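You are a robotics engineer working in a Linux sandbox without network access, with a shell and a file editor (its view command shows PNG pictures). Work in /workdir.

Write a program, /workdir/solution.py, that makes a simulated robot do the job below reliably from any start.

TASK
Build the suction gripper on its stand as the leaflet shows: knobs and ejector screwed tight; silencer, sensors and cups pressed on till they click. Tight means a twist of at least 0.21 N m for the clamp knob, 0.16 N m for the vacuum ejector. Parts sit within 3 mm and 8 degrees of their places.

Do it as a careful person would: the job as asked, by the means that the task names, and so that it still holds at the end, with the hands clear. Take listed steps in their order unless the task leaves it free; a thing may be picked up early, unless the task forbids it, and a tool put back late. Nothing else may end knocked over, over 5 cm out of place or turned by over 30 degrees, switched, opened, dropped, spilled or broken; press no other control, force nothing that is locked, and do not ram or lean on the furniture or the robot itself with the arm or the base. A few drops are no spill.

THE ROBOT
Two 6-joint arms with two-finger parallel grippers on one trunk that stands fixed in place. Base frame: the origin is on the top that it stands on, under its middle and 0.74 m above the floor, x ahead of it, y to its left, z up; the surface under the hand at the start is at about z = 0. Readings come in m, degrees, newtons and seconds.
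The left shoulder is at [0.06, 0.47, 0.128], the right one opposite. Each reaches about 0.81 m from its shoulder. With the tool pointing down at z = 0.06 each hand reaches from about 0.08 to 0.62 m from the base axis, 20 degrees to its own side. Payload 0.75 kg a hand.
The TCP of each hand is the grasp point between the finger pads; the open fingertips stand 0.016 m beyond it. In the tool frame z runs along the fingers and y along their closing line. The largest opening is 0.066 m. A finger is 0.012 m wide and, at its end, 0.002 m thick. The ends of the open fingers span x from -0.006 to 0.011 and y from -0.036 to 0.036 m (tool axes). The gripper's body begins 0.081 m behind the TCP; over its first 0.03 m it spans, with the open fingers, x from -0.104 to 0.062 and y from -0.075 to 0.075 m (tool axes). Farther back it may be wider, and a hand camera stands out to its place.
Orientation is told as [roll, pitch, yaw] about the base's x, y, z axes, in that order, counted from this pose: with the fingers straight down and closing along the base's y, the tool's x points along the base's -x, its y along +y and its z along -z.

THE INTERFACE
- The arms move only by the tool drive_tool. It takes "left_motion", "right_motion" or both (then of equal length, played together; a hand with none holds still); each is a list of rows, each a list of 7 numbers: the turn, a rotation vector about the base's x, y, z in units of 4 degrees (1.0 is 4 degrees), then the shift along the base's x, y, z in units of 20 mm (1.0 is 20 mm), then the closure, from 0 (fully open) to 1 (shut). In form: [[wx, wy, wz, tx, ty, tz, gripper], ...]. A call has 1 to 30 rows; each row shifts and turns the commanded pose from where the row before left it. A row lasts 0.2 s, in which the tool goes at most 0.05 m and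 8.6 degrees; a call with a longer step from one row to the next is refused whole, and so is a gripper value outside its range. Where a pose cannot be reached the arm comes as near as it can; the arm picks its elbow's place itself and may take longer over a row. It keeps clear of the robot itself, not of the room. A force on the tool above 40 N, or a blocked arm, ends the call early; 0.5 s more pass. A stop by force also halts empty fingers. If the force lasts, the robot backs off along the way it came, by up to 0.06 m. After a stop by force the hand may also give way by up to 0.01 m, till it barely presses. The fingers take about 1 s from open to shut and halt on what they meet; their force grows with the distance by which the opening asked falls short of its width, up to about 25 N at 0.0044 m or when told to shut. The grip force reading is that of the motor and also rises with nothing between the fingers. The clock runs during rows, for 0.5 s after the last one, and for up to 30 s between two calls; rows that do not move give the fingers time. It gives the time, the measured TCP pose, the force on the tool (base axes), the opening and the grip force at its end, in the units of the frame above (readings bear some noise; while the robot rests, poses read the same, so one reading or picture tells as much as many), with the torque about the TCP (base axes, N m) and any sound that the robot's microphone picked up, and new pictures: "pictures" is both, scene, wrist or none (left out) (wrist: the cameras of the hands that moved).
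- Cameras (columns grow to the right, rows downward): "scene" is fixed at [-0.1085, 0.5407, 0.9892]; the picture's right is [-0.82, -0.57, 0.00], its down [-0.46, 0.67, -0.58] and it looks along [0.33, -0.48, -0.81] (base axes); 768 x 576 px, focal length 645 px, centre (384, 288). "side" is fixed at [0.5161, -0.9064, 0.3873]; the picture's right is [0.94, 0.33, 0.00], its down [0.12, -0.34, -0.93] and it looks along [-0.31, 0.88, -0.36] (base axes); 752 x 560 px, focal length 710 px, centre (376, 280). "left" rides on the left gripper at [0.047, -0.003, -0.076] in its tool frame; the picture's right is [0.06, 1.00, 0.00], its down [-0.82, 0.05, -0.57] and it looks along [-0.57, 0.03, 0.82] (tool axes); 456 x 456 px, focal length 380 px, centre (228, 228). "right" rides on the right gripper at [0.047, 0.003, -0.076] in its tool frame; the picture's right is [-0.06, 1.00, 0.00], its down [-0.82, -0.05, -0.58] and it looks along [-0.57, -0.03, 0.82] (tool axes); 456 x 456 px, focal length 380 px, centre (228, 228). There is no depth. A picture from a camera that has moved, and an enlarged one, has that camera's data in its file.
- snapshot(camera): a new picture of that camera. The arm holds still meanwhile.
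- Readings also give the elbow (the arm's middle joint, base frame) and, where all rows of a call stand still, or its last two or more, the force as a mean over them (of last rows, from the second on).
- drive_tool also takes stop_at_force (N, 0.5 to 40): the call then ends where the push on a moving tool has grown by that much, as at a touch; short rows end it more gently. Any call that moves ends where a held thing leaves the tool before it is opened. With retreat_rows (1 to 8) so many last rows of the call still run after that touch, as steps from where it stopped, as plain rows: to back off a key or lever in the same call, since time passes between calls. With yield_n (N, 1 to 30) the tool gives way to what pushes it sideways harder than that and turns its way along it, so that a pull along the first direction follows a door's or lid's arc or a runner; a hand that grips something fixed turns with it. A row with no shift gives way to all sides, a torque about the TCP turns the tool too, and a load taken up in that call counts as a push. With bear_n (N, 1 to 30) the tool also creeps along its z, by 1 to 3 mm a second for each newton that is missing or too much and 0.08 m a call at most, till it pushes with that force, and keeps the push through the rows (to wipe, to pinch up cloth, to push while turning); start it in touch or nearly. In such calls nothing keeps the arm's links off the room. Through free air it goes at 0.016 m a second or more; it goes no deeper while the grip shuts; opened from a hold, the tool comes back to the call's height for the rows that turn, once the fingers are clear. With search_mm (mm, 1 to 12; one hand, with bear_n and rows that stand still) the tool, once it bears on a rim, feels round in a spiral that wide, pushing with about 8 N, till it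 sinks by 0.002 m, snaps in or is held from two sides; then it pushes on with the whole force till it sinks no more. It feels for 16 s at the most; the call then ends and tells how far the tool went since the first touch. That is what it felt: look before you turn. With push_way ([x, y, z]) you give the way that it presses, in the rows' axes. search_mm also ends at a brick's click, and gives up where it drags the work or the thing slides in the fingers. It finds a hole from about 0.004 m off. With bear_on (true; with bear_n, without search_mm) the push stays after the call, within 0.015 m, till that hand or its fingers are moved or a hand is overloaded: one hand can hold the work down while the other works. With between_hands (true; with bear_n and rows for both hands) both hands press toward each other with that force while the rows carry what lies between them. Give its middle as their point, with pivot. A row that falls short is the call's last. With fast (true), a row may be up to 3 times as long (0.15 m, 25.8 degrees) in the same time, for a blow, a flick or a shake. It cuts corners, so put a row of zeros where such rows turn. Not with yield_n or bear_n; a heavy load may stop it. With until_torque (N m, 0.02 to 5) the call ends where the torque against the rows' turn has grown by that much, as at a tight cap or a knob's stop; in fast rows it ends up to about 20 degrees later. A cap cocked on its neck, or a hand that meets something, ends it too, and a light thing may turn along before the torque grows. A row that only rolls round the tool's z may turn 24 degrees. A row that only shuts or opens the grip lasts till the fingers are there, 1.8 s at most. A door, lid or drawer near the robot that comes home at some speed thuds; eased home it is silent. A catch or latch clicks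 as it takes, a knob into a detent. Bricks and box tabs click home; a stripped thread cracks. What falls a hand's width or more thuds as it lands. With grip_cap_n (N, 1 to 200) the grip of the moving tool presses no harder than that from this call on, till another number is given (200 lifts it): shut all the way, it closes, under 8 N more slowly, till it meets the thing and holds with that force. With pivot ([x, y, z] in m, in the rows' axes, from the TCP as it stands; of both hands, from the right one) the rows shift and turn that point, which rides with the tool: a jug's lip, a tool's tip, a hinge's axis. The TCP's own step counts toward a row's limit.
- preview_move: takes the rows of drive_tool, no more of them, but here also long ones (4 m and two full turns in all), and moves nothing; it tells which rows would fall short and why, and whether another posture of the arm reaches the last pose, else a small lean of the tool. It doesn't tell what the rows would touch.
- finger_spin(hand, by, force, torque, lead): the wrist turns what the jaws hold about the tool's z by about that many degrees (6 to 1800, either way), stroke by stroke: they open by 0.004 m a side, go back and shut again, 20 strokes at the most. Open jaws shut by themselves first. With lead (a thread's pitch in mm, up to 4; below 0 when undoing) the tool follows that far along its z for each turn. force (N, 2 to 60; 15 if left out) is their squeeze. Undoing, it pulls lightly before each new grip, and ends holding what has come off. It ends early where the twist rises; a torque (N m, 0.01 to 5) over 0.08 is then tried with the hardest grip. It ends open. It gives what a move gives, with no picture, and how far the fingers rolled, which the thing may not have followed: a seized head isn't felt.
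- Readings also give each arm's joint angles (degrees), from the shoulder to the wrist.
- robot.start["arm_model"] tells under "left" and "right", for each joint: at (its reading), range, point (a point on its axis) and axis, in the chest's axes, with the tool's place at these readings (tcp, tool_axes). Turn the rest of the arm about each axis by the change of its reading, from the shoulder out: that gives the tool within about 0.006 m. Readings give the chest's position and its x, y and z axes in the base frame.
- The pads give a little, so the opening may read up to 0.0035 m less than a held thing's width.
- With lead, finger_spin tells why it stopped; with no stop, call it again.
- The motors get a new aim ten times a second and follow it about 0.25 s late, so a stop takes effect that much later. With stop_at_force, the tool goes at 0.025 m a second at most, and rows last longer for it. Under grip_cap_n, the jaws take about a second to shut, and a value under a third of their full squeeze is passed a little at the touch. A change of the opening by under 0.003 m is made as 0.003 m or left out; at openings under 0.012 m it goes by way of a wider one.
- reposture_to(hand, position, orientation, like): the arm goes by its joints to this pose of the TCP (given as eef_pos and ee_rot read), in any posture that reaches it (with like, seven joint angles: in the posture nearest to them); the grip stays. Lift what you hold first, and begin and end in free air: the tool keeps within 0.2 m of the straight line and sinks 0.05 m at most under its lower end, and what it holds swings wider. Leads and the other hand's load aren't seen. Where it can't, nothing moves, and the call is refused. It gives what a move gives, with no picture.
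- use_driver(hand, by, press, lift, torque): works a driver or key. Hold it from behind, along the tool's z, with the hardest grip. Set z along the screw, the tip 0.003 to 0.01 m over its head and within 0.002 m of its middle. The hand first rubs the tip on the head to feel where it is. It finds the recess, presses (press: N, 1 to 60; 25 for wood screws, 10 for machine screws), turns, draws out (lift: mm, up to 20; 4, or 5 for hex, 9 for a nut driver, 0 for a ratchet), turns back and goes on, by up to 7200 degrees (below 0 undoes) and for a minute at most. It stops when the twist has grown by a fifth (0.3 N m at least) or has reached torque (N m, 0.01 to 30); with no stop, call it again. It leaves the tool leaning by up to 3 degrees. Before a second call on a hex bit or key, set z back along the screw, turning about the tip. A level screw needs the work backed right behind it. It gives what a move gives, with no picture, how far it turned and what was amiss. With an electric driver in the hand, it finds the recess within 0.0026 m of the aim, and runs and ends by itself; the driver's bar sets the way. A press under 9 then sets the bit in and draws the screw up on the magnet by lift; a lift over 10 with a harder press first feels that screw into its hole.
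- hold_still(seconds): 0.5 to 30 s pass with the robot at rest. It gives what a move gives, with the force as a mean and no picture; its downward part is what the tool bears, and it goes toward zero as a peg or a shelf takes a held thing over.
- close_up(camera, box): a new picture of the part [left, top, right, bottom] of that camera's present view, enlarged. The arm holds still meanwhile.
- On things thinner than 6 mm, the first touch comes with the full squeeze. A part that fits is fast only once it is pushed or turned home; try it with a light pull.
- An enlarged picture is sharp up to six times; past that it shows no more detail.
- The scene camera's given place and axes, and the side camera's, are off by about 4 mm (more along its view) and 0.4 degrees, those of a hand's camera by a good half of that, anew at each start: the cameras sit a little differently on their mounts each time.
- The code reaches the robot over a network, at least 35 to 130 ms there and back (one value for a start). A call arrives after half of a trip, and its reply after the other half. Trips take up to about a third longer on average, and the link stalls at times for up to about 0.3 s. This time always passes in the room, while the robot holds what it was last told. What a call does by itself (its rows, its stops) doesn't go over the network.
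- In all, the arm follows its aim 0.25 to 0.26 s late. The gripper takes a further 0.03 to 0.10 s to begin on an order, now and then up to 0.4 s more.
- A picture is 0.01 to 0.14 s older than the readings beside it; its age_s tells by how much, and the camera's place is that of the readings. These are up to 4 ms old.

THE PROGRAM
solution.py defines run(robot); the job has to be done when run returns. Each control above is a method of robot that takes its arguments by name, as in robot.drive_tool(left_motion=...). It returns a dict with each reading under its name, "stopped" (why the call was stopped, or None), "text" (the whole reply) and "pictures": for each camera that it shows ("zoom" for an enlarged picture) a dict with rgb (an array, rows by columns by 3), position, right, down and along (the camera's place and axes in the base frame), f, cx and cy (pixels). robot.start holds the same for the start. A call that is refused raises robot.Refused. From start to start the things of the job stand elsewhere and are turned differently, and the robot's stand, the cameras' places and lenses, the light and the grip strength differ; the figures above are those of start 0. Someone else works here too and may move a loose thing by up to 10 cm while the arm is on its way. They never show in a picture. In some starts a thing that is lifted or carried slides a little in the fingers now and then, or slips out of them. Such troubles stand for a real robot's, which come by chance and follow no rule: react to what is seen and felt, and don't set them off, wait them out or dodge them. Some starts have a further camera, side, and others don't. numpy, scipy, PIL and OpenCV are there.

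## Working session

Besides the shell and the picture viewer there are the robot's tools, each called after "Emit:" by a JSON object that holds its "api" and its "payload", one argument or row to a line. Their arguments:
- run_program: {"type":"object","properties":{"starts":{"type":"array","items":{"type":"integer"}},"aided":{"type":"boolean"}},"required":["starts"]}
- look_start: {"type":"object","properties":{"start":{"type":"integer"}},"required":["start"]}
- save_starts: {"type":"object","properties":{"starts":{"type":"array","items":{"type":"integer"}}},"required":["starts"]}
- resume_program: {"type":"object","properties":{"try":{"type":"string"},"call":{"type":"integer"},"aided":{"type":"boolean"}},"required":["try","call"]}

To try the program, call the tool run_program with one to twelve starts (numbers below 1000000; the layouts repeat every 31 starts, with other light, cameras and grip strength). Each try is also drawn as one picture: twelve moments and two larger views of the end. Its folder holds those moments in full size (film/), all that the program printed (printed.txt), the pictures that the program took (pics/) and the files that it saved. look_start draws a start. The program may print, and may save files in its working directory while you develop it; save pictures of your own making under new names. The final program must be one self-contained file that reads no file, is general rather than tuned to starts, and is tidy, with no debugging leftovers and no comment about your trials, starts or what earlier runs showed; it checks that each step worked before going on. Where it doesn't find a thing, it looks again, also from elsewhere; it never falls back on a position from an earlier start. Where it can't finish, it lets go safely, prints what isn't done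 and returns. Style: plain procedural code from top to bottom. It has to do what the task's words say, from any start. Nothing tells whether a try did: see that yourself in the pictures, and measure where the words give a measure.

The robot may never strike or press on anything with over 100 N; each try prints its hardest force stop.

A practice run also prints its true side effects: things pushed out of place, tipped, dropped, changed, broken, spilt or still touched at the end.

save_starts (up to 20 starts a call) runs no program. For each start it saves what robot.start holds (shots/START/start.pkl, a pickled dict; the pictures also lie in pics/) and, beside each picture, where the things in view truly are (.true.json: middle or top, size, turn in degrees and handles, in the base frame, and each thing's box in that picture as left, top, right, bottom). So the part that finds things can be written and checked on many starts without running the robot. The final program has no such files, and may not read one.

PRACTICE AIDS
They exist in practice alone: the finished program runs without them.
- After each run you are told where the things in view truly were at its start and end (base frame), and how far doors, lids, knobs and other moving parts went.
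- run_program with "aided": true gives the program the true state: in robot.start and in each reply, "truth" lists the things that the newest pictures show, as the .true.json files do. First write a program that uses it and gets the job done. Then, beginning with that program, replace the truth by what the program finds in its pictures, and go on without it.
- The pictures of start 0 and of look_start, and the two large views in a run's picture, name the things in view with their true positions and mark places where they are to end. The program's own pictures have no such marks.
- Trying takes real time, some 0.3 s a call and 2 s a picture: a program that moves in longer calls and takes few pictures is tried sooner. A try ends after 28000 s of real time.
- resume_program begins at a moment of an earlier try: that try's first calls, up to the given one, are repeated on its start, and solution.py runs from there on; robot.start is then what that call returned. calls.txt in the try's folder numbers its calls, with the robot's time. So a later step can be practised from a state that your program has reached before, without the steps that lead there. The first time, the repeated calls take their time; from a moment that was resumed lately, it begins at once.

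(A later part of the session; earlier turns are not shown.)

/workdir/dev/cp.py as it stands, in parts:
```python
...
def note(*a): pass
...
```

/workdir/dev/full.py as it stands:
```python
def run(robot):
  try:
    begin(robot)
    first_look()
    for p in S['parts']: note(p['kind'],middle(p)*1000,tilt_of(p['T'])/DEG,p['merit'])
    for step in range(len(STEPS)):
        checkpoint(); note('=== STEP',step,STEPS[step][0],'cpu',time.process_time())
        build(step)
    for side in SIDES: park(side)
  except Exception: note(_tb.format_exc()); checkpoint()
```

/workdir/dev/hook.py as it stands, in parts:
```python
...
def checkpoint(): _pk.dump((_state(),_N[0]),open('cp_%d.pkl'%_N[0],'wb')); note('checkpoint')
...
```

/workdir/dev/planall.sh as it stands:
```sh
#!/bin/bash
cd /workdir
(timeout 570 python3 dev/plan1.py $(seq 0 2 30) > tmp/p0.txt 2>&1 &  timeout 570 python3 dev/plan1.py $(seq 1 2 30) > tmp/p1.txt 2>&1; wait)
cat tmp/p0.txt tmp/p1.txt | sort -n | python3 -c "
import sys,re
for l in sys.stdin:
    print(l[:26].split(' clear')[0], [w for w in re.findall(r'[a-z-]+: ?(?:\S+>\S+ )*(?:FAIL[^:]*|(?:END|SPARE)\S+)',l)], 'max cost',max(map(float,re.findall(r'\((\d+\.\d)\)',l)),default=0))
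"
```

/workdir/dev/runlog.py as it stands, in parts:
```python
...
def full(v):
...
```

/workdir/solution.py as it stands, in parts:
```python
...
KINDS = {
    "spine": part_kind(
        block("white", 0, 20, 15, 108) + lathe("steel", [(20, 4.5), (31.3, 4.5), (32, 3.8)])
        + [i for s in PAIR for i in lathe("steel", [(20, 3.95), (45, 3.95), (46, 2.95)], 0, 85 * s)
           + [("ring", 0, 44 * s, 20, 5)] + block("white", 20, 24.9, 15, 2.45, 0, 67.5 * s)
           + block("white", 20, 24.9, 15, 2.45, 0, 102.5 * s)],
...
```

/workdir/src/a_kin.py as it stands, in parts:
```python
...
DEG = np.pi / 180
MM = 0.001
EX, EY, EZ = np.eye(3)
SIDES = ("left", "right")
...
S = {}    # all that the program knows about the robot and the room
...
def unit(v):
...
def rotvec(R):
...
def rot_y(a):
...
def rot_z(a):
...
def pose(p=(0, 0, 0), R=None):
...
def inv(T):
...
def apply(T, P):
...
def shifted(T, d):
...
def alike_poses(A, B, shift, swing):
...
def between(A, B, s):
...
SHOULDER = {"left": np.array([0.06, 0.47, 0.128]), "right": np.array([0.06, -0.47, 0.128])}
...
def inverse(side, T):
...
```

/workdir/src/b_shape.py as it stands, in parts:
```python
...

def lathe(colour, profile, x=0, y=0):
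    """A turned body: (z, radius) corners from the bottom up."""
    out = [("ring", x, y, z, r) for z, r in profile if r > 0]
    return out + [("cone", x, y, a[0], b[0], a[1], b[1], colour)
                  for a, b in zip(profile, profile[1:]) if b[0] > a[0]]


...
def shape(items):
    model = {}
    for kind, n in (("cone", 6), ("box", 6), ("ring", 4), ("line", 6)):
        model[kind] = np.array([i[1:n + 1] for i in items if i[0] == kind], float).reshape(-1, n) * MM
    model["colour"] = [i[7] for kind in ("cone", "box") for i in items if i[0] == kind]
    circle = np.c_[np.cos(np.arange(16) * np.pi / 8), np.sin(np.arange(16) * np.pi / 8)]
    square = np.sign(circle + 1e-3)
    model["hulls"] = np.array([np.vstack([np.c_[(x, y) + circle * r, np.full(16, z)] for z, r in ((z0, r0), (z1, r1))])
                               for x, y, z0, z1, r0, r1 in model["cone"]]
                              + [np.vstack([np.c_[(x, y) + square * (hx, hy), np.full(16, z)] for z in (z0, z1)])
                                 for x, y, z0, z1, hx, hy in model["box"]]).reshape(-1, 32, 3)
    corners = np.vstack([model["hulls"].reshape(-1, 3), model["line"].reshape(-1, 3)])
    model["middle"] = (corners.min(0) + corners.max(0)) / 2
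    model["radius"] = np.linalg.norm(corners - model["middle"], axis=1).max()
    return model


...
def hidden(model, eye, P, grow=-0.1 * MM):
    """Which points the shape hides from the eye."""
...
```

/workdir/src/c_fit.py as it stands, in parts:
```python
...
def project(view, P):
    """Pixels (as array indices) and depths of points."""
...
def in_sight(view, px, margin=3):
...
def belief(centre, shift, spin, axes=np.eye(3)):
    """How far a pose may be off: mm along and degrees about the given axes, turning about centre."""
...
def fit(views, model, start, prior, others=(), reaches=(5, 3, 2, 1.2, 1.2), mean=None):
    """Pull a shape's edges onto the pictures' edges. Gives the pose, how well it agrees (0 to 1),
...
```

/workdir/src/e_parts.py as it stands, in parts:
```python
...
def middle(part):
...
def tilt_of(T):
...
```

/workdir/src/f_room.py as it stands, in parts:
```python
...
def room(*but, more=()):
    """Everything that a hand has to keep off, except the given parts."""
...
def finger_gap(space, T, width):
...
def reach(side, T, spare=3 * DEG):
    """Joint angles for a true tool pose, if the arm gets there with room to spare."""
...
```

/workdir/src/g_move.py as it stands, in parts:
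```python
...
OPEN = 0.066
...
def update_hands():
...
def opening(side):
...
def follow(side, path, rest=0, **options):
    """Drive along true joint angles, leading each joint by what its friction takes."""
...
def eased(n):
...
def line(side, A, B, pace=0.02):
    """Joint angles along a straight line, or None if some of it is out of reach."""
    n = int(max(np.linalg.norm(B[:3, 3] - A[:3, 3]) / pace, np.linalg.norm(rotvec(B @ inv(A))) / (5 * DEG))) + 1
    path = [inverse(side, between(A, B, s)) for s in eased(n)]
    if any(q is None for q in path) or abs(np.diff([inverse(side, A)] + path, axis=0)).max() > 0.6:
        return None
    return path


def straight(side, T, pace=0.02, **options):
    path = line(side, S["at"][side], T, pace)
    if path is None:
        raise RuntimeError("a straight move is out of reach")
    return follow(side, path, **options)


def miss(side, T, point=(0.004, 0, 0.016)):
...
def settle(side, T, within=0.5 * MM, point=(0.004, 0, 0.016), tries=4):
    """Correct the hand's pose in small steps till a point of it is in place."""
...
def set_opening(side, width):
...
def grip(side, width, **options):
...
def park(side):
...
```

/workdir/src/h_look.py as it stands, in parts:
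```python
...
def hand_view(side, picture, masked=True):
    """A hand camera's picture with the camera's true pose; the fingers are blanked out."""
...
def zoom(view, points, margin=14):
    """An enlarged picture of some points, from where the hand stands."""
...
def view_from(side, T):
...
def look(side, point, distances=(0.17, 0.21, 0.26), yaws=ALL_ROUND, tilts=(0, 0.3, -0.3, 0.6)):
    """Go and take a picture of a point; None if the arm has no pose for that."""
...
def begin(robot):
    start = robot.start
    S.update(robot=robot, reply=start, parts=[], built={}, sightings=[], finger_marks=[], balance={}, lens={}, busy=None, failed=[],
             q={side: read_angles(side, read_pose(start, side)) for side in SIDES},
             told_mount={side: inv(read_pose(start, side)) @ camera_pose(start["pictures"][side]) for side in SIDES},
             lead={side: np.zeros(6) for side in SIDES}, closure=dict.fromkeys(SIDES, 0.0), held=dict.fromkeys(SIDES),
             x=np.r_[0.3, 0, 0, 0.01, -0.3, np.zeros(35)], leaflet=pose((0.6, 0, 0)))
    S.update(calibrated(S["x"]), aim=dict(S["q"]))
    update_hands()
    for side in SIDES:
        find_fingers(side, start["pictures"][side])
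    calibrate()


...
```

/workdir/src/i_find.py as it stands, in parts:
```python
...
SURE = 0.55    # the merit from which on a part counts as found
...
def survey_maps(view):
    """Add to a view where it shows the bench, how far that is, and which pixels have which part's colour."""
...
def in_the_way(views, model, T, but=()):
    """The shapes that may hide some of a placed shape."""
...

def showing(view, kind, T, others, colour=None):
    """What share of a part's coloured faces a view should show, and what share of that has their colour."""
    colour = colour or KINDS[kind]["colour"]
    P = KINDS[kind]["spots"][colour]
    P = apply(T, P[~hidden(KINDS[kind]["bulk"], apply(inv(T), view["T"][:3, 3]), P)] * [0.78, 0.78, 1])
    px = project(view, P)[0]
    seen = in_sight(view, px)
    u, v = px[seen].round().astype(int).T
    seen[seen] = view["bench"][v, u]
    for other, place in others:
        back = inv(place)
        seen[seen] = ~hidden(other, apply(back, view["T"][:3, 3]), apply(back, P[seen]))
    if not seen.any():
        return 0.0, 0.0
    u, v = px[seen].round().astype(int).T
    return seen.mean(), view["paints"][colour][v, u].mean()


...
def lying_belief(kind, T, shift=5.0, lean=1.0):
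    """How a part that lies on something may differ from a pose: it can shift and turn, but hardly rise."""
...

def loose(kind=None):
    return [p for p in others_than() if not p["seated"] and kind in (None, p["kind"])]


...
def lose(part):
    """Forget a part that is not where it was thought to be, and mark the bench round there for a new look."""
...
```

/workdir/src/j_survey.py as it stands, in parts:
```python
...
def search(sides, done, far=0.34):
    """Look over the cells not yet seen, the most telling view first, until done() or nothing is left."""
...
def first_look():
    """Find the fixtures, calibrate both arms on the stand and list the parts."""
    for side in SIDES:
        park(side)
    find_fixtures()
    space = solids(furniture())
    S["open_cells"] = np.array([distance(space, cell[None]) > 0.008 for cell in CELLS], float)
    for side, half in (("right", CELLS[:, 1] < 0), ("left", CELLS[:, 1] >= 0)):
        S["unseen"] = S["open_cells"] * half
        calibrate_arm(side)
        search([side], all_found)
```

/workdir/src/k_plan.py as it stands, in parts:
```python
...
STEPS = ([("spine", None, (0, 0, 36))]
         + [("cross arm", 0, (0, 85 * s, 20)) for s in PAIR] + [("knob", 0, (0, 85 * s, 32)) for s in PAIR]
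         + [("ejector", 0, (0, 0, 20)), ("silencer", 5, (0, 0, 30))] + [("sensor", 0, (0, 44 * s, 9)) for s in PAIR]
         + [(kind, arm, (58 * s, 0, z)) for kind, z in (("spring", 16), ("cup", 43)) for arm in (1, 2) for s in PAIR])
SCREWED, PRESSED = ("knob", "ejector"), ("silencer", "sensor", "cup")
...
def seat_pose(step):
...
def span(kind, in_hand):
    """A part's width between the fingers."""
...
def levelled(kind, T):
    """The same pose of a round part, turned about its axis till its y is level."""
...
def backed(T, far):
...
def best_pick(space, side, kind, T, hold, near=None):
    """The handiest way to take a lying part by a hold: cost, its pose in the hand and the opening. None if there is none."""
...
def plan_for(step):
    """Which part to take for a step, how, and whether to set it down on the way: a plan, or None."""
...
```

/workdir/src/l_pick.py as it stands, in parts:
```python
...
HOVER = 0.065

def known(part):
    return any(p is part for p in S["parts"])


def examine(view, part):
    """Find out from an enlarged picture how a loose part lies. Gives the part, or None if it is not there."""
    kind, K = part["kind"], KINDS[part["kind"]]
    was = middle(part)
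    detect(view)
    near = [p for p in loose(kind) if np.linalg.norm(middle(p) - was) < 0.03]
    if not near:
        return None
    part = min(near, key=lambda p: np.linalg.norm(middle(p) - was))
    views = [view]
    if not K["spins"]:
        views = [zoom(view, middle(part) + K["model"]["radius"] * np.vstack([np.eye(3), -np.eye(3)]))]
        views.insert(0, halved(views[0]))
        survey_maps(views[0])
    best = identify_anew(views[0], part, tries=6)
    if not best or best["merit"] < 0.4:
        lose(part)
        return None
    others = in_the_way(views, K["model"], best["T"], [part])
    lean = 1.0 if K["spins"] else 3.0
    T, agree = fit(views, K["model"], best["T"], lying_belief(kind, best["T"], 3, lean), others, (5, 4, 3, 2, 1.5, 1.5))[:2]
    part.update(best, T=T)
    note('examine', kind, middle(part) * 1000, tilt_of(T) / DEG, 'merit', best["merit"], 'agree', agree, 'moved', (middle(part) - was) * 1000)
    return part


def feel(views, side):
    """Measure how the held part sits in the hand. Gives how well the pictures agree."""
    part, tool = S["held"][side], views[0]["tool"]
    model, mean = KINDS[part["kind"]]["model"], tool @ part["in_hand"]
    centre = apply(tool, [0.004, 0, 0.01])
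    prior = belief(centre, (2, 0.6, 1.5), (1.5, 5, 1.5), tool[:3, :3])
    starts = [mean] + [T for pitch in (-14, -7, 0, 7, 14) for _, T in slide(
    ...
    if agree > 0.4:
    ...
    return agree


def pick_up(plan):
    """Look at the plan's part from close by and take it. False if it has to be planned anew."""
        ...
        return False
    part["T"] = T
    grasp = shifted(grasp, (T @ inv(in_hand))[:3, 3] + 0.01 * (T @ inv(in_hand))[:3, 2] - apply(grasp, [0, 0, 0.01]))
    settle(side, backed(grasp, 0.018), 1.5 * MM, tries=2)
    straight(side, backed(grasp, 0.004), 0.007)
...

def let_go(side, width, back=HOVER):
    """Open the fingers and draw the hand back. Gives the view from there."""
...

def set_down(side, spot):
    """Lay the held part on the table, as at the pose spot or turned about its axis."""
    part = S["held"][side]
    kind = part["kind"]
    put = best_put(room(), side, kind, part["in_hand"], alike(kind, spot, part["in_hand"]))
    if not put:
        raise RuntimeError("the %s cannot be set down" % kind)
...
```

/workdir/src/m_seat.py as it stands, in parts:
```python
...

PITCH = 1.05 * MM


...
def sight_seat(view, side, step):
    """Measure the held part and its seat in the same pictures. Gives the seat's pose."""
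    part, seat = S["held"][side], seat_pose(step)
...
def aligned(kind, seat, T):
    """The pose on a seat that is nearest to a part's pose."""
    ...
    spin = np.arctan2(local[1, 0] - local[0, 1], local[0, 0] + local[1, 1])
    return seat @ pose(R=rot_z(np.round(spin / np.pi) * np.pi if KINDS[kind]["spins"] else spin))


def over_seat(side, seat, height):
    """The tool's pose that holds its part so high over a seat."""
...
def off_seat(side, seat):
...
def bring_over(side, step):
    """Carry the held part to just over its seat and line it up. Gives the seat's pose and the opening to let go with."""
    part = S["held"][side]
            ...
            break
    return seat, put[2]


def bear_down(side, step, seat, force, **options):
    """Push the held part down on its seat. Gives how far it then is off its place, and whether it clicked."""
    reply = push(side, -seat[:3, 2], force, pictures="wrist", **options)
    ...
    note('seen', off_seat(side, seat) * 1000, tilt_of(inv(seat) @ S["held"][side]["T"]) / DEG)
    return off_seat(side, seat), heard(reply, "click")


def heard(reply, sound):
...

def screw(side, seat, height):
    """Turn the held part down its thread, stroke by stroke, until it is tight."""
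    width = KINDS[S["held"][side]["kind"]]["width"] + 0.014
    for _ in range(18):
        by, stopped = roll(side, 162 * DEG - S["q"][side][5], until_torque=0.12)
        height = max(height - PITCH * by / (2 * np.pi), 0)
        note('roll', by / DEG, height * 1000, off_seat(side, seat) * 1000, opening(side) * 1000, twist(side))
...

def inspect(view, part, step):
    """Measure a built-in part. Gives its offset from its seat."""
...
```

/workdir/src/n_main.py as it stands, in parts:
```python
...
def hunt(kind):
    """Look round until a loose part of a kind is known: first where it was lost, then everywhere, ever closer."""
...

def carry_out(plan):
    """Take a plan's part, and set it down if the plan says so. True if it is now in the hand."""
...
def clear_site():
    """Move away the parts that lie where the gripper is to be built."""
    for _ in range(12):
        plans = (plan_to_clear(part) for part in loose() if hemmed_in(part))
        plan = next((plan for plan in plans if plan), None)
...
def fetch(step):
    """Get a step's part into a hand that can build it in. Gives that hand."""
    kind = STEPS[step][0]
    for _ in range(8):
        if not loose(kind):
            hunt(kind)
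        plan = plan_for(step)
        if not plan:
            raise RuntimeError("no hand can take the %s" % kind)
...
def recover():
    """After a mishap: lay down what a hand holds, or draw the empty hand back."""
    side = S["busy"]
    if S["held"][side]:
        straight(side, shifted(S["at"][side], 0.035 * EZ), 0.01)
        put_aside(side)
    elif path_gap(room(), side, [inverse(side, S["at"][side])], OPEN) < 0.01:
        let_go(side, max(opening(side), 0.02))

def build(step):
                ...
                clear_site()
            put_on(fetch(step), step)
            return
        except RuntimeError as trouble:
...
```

```bash
cd /workdir && python3 - <<'E'
def sub(path,a,b,n=1):
    s=open(path).read(); assert s.count(a)==n,(path,a,s.count(a)); open(path,'w').write(s.replace(a,b))
sub('src/i_find.py','''def loose(kind=None):''','''def orient(view, part):
    """Settle which end of the silencer has the hole: by the end that faces the camera, else as it was seen before."""
    T, model = part["T"], KINDS["silencer"]["model"]
    eye = apply(inv(T), view["T"][:3, 3])
    end = 0.024 * EZ * (eye[2] > 0)
    inner, outer = (apply(T, CIRCLE * radius + end) for radius in (0.002, 0.0062))
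    plain = abs(unit(eye - end)[2]) > 0.58 and np.linalg.norm(eye) < 0.0009 * view["f"] and part["merit"] > SURE
    if plain and unhidden(view, outer, in_the_way([view], model, T, [part])).all():
        inner, outer = (view["tone"][(*project(view, P)[0].round().astype(int).T[::-1], 0)] for P in (inner, outer))
        dark = np.percentile(inner, 25) < 0.72 * np.median(outer)
        part["hole"] = T[:3, 2] * (-1 if dark == (eye[2] < 0) else 1)
    along = part.get("hole", np.zeros(3)) @ T[:3, 2]
    if along > 0.7:
        part["T"] = T @ pose(0.024 * EZ, rot_y(np.pi))
    elif along > -0.7:
        part.pop("hole", None)


def loose(kind=None):''')
sub('src/i_find.py','''def showing(view, kind, T, others, colour=None):''','''def unhidden(view, P, others):
    """Which points a view shows, with some placed shapes in the way."""
    seen = in_sight(view, project(view, P)[0])
    for other, place in others:
        back = inv(place)
        seen[seen] = ~hidden(other, apply(back, view["T"][:3, 3]), apply(back, P[seen]))
    return seen


def showing(view, kind, T, others, colour=None):''')
sub('src/i_find.py','''    seen = in_sight(view, px)
    u, v = px[seen].round().astype(int).T
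    seen[seen] = view["bench"][v, u]
    for other, place in others:
        back = inv(place)
        seen[seen] = ~hidden(other, apply(back, view["T"][:3, 3]), apply(back, P[seen]))
''','''    seen = unhidden(view, P, others)
    u, v = px[seen].round().astype(int).T
    seen[seen] = view["bench"][v, u]
''')
s=open('src/i_find.py').read()
s+='''    for part in loose("silencer"):
        orient(view, part)
'''
open('src/i_find.py','w').write(s)
sub('src/b_shape.py','''def lathe(''','''CIRCLE = np.c_[np.cos(np.arange(16) * np.pi / 8), np.sin(np.arange(16) * np.pi / 8), np.zeros(16)]


def lathe(''')
sub('src/b_shape.py','''    circle = np.c_[np.cos(np.arange(16) * np.pi / 8), np.sin(np.arange(16) * np.pi / 8)]
    square = np.sign(circle + 1e-3)
''','''    circle, square = CIRCLE[:, :2], np.sign(CIRCLE[:, :2] + 1e-3)
''')

s=open('src/l_pick.py').read()
s=s.replace('''def known(part):
    return any(p is part for p in S["parts"])


''','''def around(part):
    return middle(part) + KINDS[part["kind"]]["model"]["radius"] * np.vstack([np.eye(3), -np.eye(3)])


''')
s=s.replace('''zoom(view, middle(part) + K["model"]["radius"] * np.vstack([np.eye(3), -np.eye(3)]))''','zoom(view, around(part))')
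s=s.replace('''    part.update(best, T=T)
''','''    part.update(best, T=T)
    if kind == "silencer":
        orient(views[1], part)
''')
s=s.replace('''def feel(views, side):''','''def look_for_hole(part):
    """Look at the lying silencer's ends until it is plain which of them has the hole."""
    heading = np.arctan2(part["T"][1, 2], part["T"][0, 2])
    sides = sorted(SIDES, key=lambda side: np.linalg.norm(SHOULDER[side] - middle(part)) - 0.2 * (side == S["busy"]))
    for side, end in [(side, end) for side in sides for end in ((0, 180), (180,), (0,))]:
        yaws = heading + np.add.outer(end, [0, 15, -15]).ravel() * DEG
        view = look(side, middle(part), (0.17, 0.22, 0.28), yaws, (0.55, 0.45, 0.7))
        part = examine(view, part) if view else part
        if not part or "hole" in part:
            return
    part["hole"] = -part["T"][:3, 2]


def feel(views, side):''')
a=s.index('def pick_up'); b=s.index('def let_go')
s=s[:a]+'''def close_on(side, part, in_hand, width):
    """From just before a part, go in and shut the fingers on it. True if they hold it."""
    kind, grasp = part["kind"], part["T"] @ inv(in_hand)
    settle(side, backed(grasp, 0.018), 1.5 * MM, tries=2)
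    straight(side, backed(grasp, 0.004), 0.007)
    straight(side, grasp, 0.004)
    settle(side, grasp, 1.0 * MM, tries=3)
    note('grasp miss', miss(side, grasp) * 1000, S["reply"][side + "_force"])
    grip(side, 0)
    note('gripped', opening(side) * 1000, S["reply"][side + "_grasp_force"], miss(side, grasp) * 1000)
    if not -(0.016 if kind == "cup" else 0.006) < opening(side) - span(kind, in_hand) < 0.004 or opening(side) < 0.007:
        S["failed"].append((side, grasp))
        let_go(side, width)
        return False
    off = apply(inv(S["at"][side]) @ grasp, [0, 0, 0.01]) - [0, 0, 0.01]
    part["in_hand"] = shifted(in_hand, off * [1, 0, 1])
    S["held"][side] = part
    update_hands()
    return True


def pick_up(plan):
    """Look at the plan's part from close by and take it. False if it has to be planned anew."""
    side, part = plan["side"], plan["part"]
    kind, model = part["kind"], KINDS[part["kind"]]["model"]
    S["trying"] = side, part["T"] @ inv(plan["in_hand"]) if KINDS[kind]["spins"] else levelled(kind, part["T"]) @ inv(plan["in_hand"])
    before = S["trying"][1]
    view = view_from(side, backed(before, HOVER if reach(side, backed(before, HOVER)) is not None else 0.05))
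    part = examine(view, part)
    pick = part and best_pick(room(), side, kind, part["T"], plan["hold"], near=before)
    if not pick or not alike_poses(levelled(kind, part["T"]) @ inv(pick[1]), before, 0.025, 35 * DEG):
        return False
    _, in_hand, width = pick
    part["T"] = levelled(kind, part["T"])
    grasp = part["T"] @ inv(in_hand)
    set_opening(side, width)
    path = line(side, S["at"][side], backed(grasp, 0.045)) + line(side, backed(grasp, 0.045), backed(grasp, 0.022), 0.012)
    closer = hand_view(side, follow(side, path, rest=1, pictures="wrist")["pictures"][side])
    survey_maps(closer)
    others = in_the_way([closer], model, part["T"], [part])
    T, agree = fit([closer], model, part["T"], lying_belief(kind, part["T"], 2), others)[:2]
    note('closer', agree, (T[:3, 3] - part["T"][:3, 3]) * 1000, showing(closer, kind, T, others))
    if agree < 0.3 or showing(closer, kind, T, others)[1] < 0.1:
        straight(side, backed(grasp, 0.05))
        lose(part)
        return False
    part["T"] = shifted(part["T"], apply(T, model["middle"]) - middle(part))
    if not close_on(side, part, in_hand, width):
        lose(part)
        return False
    reply = straight(side, shifted(S["at"][side], 0.03 * EZ), 0.012, rest=1, pictures="wrist")
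    feel([hand_view(side, reply["pictures"][side])], side)
    return True


'''+s[b:]
s=s.replace('''    S["trying"] = side, part["T"] @ inv(plan["in_hand"]) if KINDS[kind]["spins"] else levelled(kind, part["T"]) @ inv(plan["in_hand"])
    before = S["trying"][1]
''','''    before = levelled(kind, part["T"]) @ inv(plan["in_hand"])
    S["trying"] = side, before
''')
s=s.replace('''    part["T"] = T
    part["grain"] = 1.0
''','''    part.update(T=T, grain=1.0, hole=-T[:3, 2])
''')
open('src/l_pick.py','w').write(s)
sub('src/g_move.py','''    """Joint angles along a straight line, or None if some of it is out of reach."""''','''    """Joint angles along a straight line."""''')
sub('src/g_move.py','''> 0.6:
        return None
    return path
''','''> 0.6:
        raise RuntimeError("a straight move is out of reach")
    return path
''')
sub('src/g_move.py','''    path = line(side, S["at"][side], T, pace)
    if path is None:
        raise RuntimeError("a straight move is out of reach")
    return follow(side, path, **options)
''','''    return follow(side, line(side, S["at"][side], T, pace), **options)
''')
sub('src/g_move.py','''    path = [inverse(side, between(A, B, s)) for s in eased(n)]
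    if any(q is None for q in path) or abs(np.diff([inverse(side, A)] + path, axis=0)).max() > 0.6:''','''    path = [inverse(side, between(A, B, s)) for s in (0, *eased(n))]
    if any(q is None for q in path) or abs(np.diff(path, axis=0)).max() > 0.6:''')
sub('src/g_move.py','''out of reach")
    return path
''','''out of reach")
    return path[1:]
''')

s=open('src/m_seat.py').read()
s=s.replace('PITCH = 1.05 * MM\n','''PITCH = {"knob": 1.15 * MM, "ejector": 1.35 * MM}
# How high over its place a part may stop when a light push has put it on its seat.
CATCH = {"knob": 10 * MM, "ejector": 8.5 * MM, "silencer": 5 * MM, "sensor": 7 * MM, "cup": 5 * MM}
''')
s=s.replace('''    return off_seat(side, seat), heard(reply, "click")
''','''    part = S["held"][side]
    part["clicked"] = part.get("clicked") or heard(reply, "click")
    return seat
''').replace("Gives how far it then is off its place, and whether it clicked.","Gives the seat's pose as it is then seen.")
s=s.replace('''def screw(side, seat, height):
    """Turn the held part down its thread, stroke by stroke, until it is tight."""
    width = KINDS[S["held"][side]["kind"]]["width"] + 0.014
''','''def screw(side, seat):
    """Turn the held part down its thread, stroke by stroke. True once it is tight."""
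    kind, height = S["held"][side]["kind"], off_seat(side, seat)[2]
    width = KINDS[kind]["width"] + 0.014
''').replace('height - PITCH * by','height - PITCH[kind] * by')
a=s.index('def inspect')
s=s[:a]+'''def inspect(view, step):
    """Measure a built-in part. Gives how high it sits over its place; None if it is not on its seat."""
    part = S["built"][step]
    kind, K = part["kind"], KINDS[part["kind"]]
    seat = aligned(kind, seat_pose(step), part["T"])
    views = [view] if K["spins"] else [view, zoom(view, apply(seat, K["skin"]), 25)]
    others = in_the_way(views, K["model"], seat, [part])
    fits = []
    for spin in range(0, 60, 10) if kind == "knob" else (0,):
        mean = seat @ pose(R=rot_z(spin * DEG))
        fits += [fit(views, K["model"], shifted(mean, rise * EZ), belief(seat[:3, 3], (1, 1, 6), (2, 2, 4)), others, mean=mean)
                 for rise in np.arange(0, K["entry"], 0.004)[:2 if kind == "knob" else 4]]
    T, agree = max(fits, key=lambda f: f[1])[:2]
    survey_maps(view)
    note('inspect', kind, agree, apply(inv(seat), T[:3, 3]) * 1000, rotvec(inv(seat) @ T) / DEG, showing(view, kind, T, others))
    part["T"] = T if not K["spins"] or seat[:3, 0] @ seat_pose(step)[:3, 0] > 0 else T @ pose(R=rot_z(np.pi))
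    return apply(inv(seat), T[:3, 3])[2]


def slip_on(side, step):
    """Push the held part lightly onto its seat, feeling round if it catches on the rim. Gives the seat's pose."""
    part = S["held"][side]
    kind, entry = part["kind"], KINDS[part["kind"]]["entry"]
    for _ in range(3):
        seat = bring_over(side, step)
        for options in ({"rows": 5 + int(entry / 0.003)}, {"search_mm": 3}, {"search_mm": 3}):
            seat = bear_down(side, step, seat, 6, **options)
            off = off_seat(side, seat)
            if off[2] < CATCH.get(kind, 2 * MM) and np.hypot(*off[:2]) < 0.003:
                part["seated"], S["built"][step] = True, part
                return seat
            if "search_mm" in options and off[2] > entry - 0.002:
                break
        straight(side, over_seat(side, seat, entry + 0.015), 0.006)
    raise RuntimeError("the %s does not go on its seat" % kind)


def put_on(side, step):
    part = S["held"][side]
    kind = part["kind"]
    seat = slip_on(side, step)
    checkpoint()
    if kind in SCREWED:
        screw(side, seat)
    if kind in PRESSED:
        for force in (10, 15, 21, 30):
            if not part["clicked"]:
                seat = bear_down(side, step, seat, force, rows=8)
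    view = let_go(side, release_width(side))
    inspect(view, step)
'''
s=s.replace('''Gives the seat's pose and the opening to let go with."""''','''Gives the seat's pose."""''').replace('    return seat, put[2]\n','    return seat\n')
open('src/m_seat.py','w').write(s)
sub('src/l_pick.py','''def let_go(side, width, back=HOVER):''','''def release_width(side):
    """The opening that frees the held part and keeps the fingers clear of what stands round it."""
    part, space = S["held"][side], room()
    widths = np.minimum(span(part["kind"], part["in_hand"]) + np.array([12, 9, 6]) * MM, OPEN)
    return max(widths, key=lambda width: min(finger_gap(space, S["at"][side], width), 0.002))


def let_go(side, width, back=HOVER):''')
sub('src/n_main.py','''        if not loose(kind):
            hunt(kind)
        plan = plan_for(step)
''','''        find_hole()
        if not loose(kind):
            hunt(kind)
            continue
        plan = plan_for(step)
''')
sub('src/n_main.py','''    for _ in range(12):
        plans =''','''    for _ in range(14):
        find_hole()
        plans =''')
sub('src/n_main.py','for _ in range(8):','for _ in range(12):')
sub('src/n_main.py','''def carry_out(plan):''','''def find_hole():
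    for part in loose("silencer"):
        if "hole" not in part:
            look_for_hole(part)


def carry_out(plan):''')
sub('src/n_main.py','''    side = S["busy"]
    if S["held"][side]:
''','''    side = S["busy"]
    S["failed"].append(S["trying"])
    if S["held"][side] and S["held"][side]["seated"]:
        let_go(side, release_width(side))
    elif S["held"][side]:
''')
sub('src/n_main.py','''            put_on(fetch(step), step)
''','''            if step not in S["built"]:
                put_on(fetch(step), step)
''')
sub('src/h_look.py','busy=None, failed=[],','busy=None, failed=[], trying=(None, None),')
sub('src/j_survey.py','''        search([side], all_found)''','''        search([side], all_found)
    S["unseen"] = S["open_cells"].copy()
    search(SIDES, all_found, 0.28)''')
open('dev/full.py','w').write('''def run(robot):
  try:
    begin(robot)
    first_look()
    for p in S['parts']: note(p['kind'],middle(p)*1000,tilt_of(p['T'])/DEG,p['merit'])
    for step in range(len(STEPS)):
        checkpoint(); note('=== STEP',step,STEPS[step][0],'cpu',time.process_time())
        try: build(step)
        except RuntimeError:
            note(_tb.format_exc()); checkpoint()
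            if step<3 or any(S['held'].values()): raise
    for side in SIDES: park(side)
  except Exception: note(_tb.format_exc()); checkpoint()
''')
E
bash dev/build.sh dev/full.py
```

```text
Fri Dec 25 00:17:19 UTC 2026
```

Emit:
{"api": "run_program", "payload": {
  "starts": [0,21,24,4]
}}

```text
start 0: the program ran to its end; ended at 1488 s after 837 calls; force stops 1, the hardest at 40 N; side effects: none; picture: runs/016_start0/film.png
truly, at the start (base frame, m): tool spine middle [0.195, 0.279, 0.023], turned 37.0 degrees; cross arm middle [0.438, 0.339, 0.025], turned -171.0 degrees; stem spring middle [0.388, 0.004, 0.013], turned 2.0 degrees; stem spring middle [0.369, -0.13, 0.008], turned 49.0 degrees; cross arm middle [0.234, 0.439, 0.025], turned 118.0 degrees; stem spring middle [0.266, -0.211, 0.027], turned -41.0 degrees; stem spring middle [0.418, -0.19, 0.013], turned 138.0 degrees; clamp knob middle [0.374, 0.234, 0.01], turned -102.0 degrees; pan sensor middle [0.065, -0.161, 0.008], turned 8.0 degrees; suction cup middle [0.436, -0.275, 0.012], turned 170.0 degrees; suction cup middle [0.385, -0.44, 0.012], turned 175.0 degrees; clamp knob middle [0.105, 0.101, 0.01], turned -151.0 degrees; pan sensor middle [0.143, -0.024, 0.008], turned -164.0 degrees; suction cup middle [0.126, -0.357, 0.012], turned -39.0 degrees; suction cup middle [0.285, -0.145, 0.013], turned 123.0 degrees; vacuum ejector middle [0.232, -0.436, 0.014], turned -125.0 degrees
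truly, at the end (base frame, m): tool spine middle [0.27, 0.01, 0.059], turned 90.0 degrees; cross arm middle [0.271, 0.095, 0.081], turned -89.0 degrees; stem spring middle [0.328, 0.096, 0.085], turned 11.0 degrees; stem spring middle [0.213, -0.076, 0.085], turned -131.0 degrees; cross arm middle [0.27, -0.075, 0.081], turned -89.0 degrees; stem spring middle [0.328, -0.074, 0.085], turned -49.0 degrees; stem spring middle [0.213, 0.094, 0.085], turned 177.0 degrees; clamp knob middle [0.27, 0.095, 0.078], turned -144.0 degrees; pan sensor middle [0.27, -0.034, 0.073], turned -101.0 degrees; suction cup middle [0.328, 0.096, 0.112], turned 154.0 degrees; suction cup middle [0.236, 0.326, 0.013], turned -10.0 degrees; clamp knob middle [0.27, -0.075, 0.078], turned -21.0 degrees; pan sensor middle [0.27, 0.054, 0.072], turned -110.0 degrees; suction cup middle [0.328, -0.074, 0.111], turned -40.0 degrees; suction cup middle [0.212, -0.076, 0.112], turned 42.0 degrees; vacuum ejector middle [0.27, 0.01, 0.075], turned 75.0 degrees

start 21: the program ran to its end; ended at 1459 s after 821 calls; force stops 1, the hardest at 51 N; side effects: none; picture: runs/016_start21/film.png
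truly, at the start (base frame, m): tool spine middle [0.206, 0.344, 0.023], turned 5.0 degrees; cross arm middle [0.419, 0.185, 0.025], turned 180.0 degrees; stem spring middle [0.452, -0.44, 0.013], turned 23.0 degrees; stem spring middle [0.505, -0.373, 0.013], turned -169.0 degrees; cross arm middle [0.555, 0.276, 0.025], turned 174.0 degrees; stem spring middle [0.169, -0.099, 0.013], turned -157.0 degrees; stem spring middle [0.381, -0.364, 0.027], turned -61.0 degrees; clamp knob middle [0.334, 0.151, 0.01], turned 176.0 degrees; pan sensor middle [0.066, -0.278, 0.008], turned 113.0 degrees; suction cup middle [0.044, -0.238, 0.012], turned -94.0 degrees; suction cup middle [0.145, -0.016, 0.013], turned 19.0 degrees; clamp knob middle [0.23, 0.187, 0.01], turned 92.0 degrees; pan sensor middle [0.336, -0.201, 0.008], turned 165.0 degrees; suction cup middle [0.323, -0.152, 0.024], turned 100.0 degrees; suction cup middle [0.369, -0.258, 0.026], turned 167.0 degrees; vacuum ejector middle [0.181, -0.015, 0.014], turned -35.0 degrees
truly, at the end (base frame, m): tool spine middle [0.279, 0.001, 0.053], turned 87.0 degrees; cross arm middle [0.274, 0.087, 0.069], turned -92.0 degrees; stem spring middle [0.416, -0.197, 0.008], turned 100.0 degrees; stem spring middle [0.265, -0.104, 0.02], turned 174.0 degrees; cross arm middle [0.266, -0.083, 0.078], turned -93.0 degrees; stem spring middle [0.46, -0.045, 0.008], turned 171.0 degrees; stem spring middle [0.116, 0.115, 0.008], turned -112.0 degrees; clamp knob middle [0.267, -0.083, 0.075], turned 145.0 degrees; pan sensor middle [0.276, 0.045, 0.062], turned 110.0 degrees; suction cup middle [0.445, -0.086, 0.012], turned 17.0 degrees; suction cup middle [0.152, -0.153, 0.013], turned -153.0 degrees; clamp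 knob middle [0.275, 0.087, 0.066], turned 99.0 degrees; pan sensor middle [0.359, -0.206, 0.008], turned -103.0 degrees; suction cup middle [0.378, 0.044, 0.068], turned 103.0 degrees; suction cup middle [0.348, 0.072, 0.025], turned -108.0 degrees; vacuum ejector middle [0.273, 0.002, 0.068], turned 105.0 degrees

start 24: the program ran to its end; ended at 1288 s after 682 calls; force stops 1, the hardest at 41 N; side effects: st spring1 is still touched; st knob0 does not stay where it was left; st arm1 does not stay where it was left; st knob1 does not stay where it was left; st sensor0 does not stay where it was left; st arm0 does not stay where it was left; picture: runs/016_start24/film.png
truly, at the start (base frame, m): tool spine middle [0.113, 0.317, 0.023], turned -15.0 degrees; cross arm middle [0.451, 0.204, 0.025], turned -18.0 degrees; stem spring middle [0.46, -0.163, 0.008], turned -95.0 degrees; stem spring middle [0.31, -0.153, 0.027], turned 145.0 degrees; cross arm middle [0.389, 0.52, 0.025], turned -79.0 degrees; stem spring middle [0.206, -0.2, 0.013], turned -155.0 degrees; stem spring middle [0.256, -0.109, 0.013], turned -169.0 degrees; clamp knob middle [0.381, 0.227, 0.01], turned 62.0 degrees; pan sensor middle [0.145, -0.083, 0.008], turned -5.0 degrees; suction cup middle [0.172, -0.268, 0.012], turned 106.0 degrees; suction cup middle [0.352, -0.311, 0.026], turned 67.0 degrees; clamp knob middle [0.489, 0.315, 0.01], turned -115.0 degrees; pan sensor middle [0.478, -0.089, 0.008], turned -174.0 degrees; suction cup middle [0.196, -0.408, 0.012], turned -111.0 degrees; suction cup middle [0.223, -0.036, 0.013], turned -39.0 degrees; vacuum ejector middle [0.505, -0.267, 0.014], turned -30.0 degrees
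truly, at the end (base frame, m): tool spine middle [0.164, 0.037, 0.045], turned -22.0 degrees; cross arm middle [0.247, 0.011, 0.061], turned 158.0 degrees; stem spring middle [0.46, -0.163, 0.008], turned -95.0 degrees; stem spring middle [0.073, 0.025, 0.105], turned -146.0 degrees; cross arm middle [0.089, 0.074, 0.071], turned -20.0 degrees; stem spring middle [0.108, 0.127, 0.057], turned -131.0 degrees; stem spring middle [0.256, -0.109, 0.013], turned -169.0 degrees; clamp knob middle [0.088, 0.072, 0.068], turned 126.0 degrees; pan sensor middle [0.125, 0.056, 0.059], turned -75.0 degrees; suction cup middle [0.172, -0.268, 0.012], turned 106.0 degrees; suction cup middle [0.352, -0.311, 0.026], turned 67.0 degrees; clamp knob middle [0.246, 0.011, 0.06], turned -98.0 degrees; pan sensor middle [0.207, 0.024, 0.054], turned 74.0 degrees; suction cup middle [0.196, -0.408, 0.012], turned -111.0 degrees; suction cup middle [0.226, -0.042, 0.013], turned -32.0 degrees; vacuum ejector middle [0.166, 0.041, 0.06], turned -38.0 degrees

start 4: the program ran to its end; ended at 793 s after 467 calls; force stops 0; side effects: none; picture: runs/016_start4/film.png
truly, at the start (base frame, m): tool spine middle [0.141, 0.166, 0.023], turned -96.0 degrees; cross arm middle [0.356, 0.445, 0.025], turned 104.0 degrees; stem spring middle [0.43, -0.295, 0.013], turned -7.0 degrees; stem spring middle [0.45, -0.22, 0.013], turned 83.0 degrees; cross arm middle [0.306, 0.289, 0.025], turned 95.0 degrees; stem spring middle [0.393, 0.08, 0.013], turned 17.0 degrees; stem spring middle [0.39, -0.233, 0.013], turned 142.0 degrees; clamp knob middle [0.459, 0.287, 0.01], turned 54.0 degrees; pan sensor middle [0.391, -0.052, 0.008], turned 60.0 degrees; suction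 cup middle [0.287, -0.232, 0.026], turned -82.0 degrees; suction cup middle [0.157, -0.342, 0.012], turned -71.0 degrees; clamp knob middle [0.344, 0.53, 0.01], turned 110.0 degrees; pan sensor middle [0.454, -0.107, 0.008], turned -113.0 degrees; suction cup middle [0.26, 0.064, 0.024], turned 88.0 degrees; suction cup middle [0.251, -0.008, 0.024], turned -154.0 degrees; vacuum ejector middle [0.432, 0.164, 0.014], turned -83.0 degrees
truly, at the end (base frame, m): tool spine middle [0.27, 0.11, 0.059], turned -91.0 degrees; cross arm middle [0.272, 0.195, 0.081], turned 89.0 degrees; stem spring middle [0.43, -0.295, 0.013], turned -7.0 degrees; stem spring middle [0.45, -0.22, 0.013], turned 83.0 degrees; cross arm middle [0.269, 0.025, 0.081], turned 90.0 degrees; stem spring middle [0.393, 0.08, 0.013], turned 17.0 degrees; stem spring middle [0.39, -0.233, 0.013], turned 142.0 degrees; clamp knob middle [0.269, 0.025, 0.078], turned 37.0 degrees; pan sensor middle [0.271, 0.154, 0.072], turned -157.0 degrees; suction cup middle [0.287, -0.232, 0.026], turned -82.0 degrees; suction cup middle [0.157, -0.342, 0.012], turned -71.0 degrees; clamp knob middle [0.271, 0.195, 0.078], turned 50.0 degrees; pan sensor middle [0.454, -0.107, 0.008], turned -113.0 degrees; suction cup middle [0.126, -0.125, 0.012], turned 85.0 degrees; suction cup middle [0.058, 0.138, 0.012], turned -170.0 degrees; vacuum ejector middle [0.27, 0.11, 0.075], turned -110.0 degrees
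```

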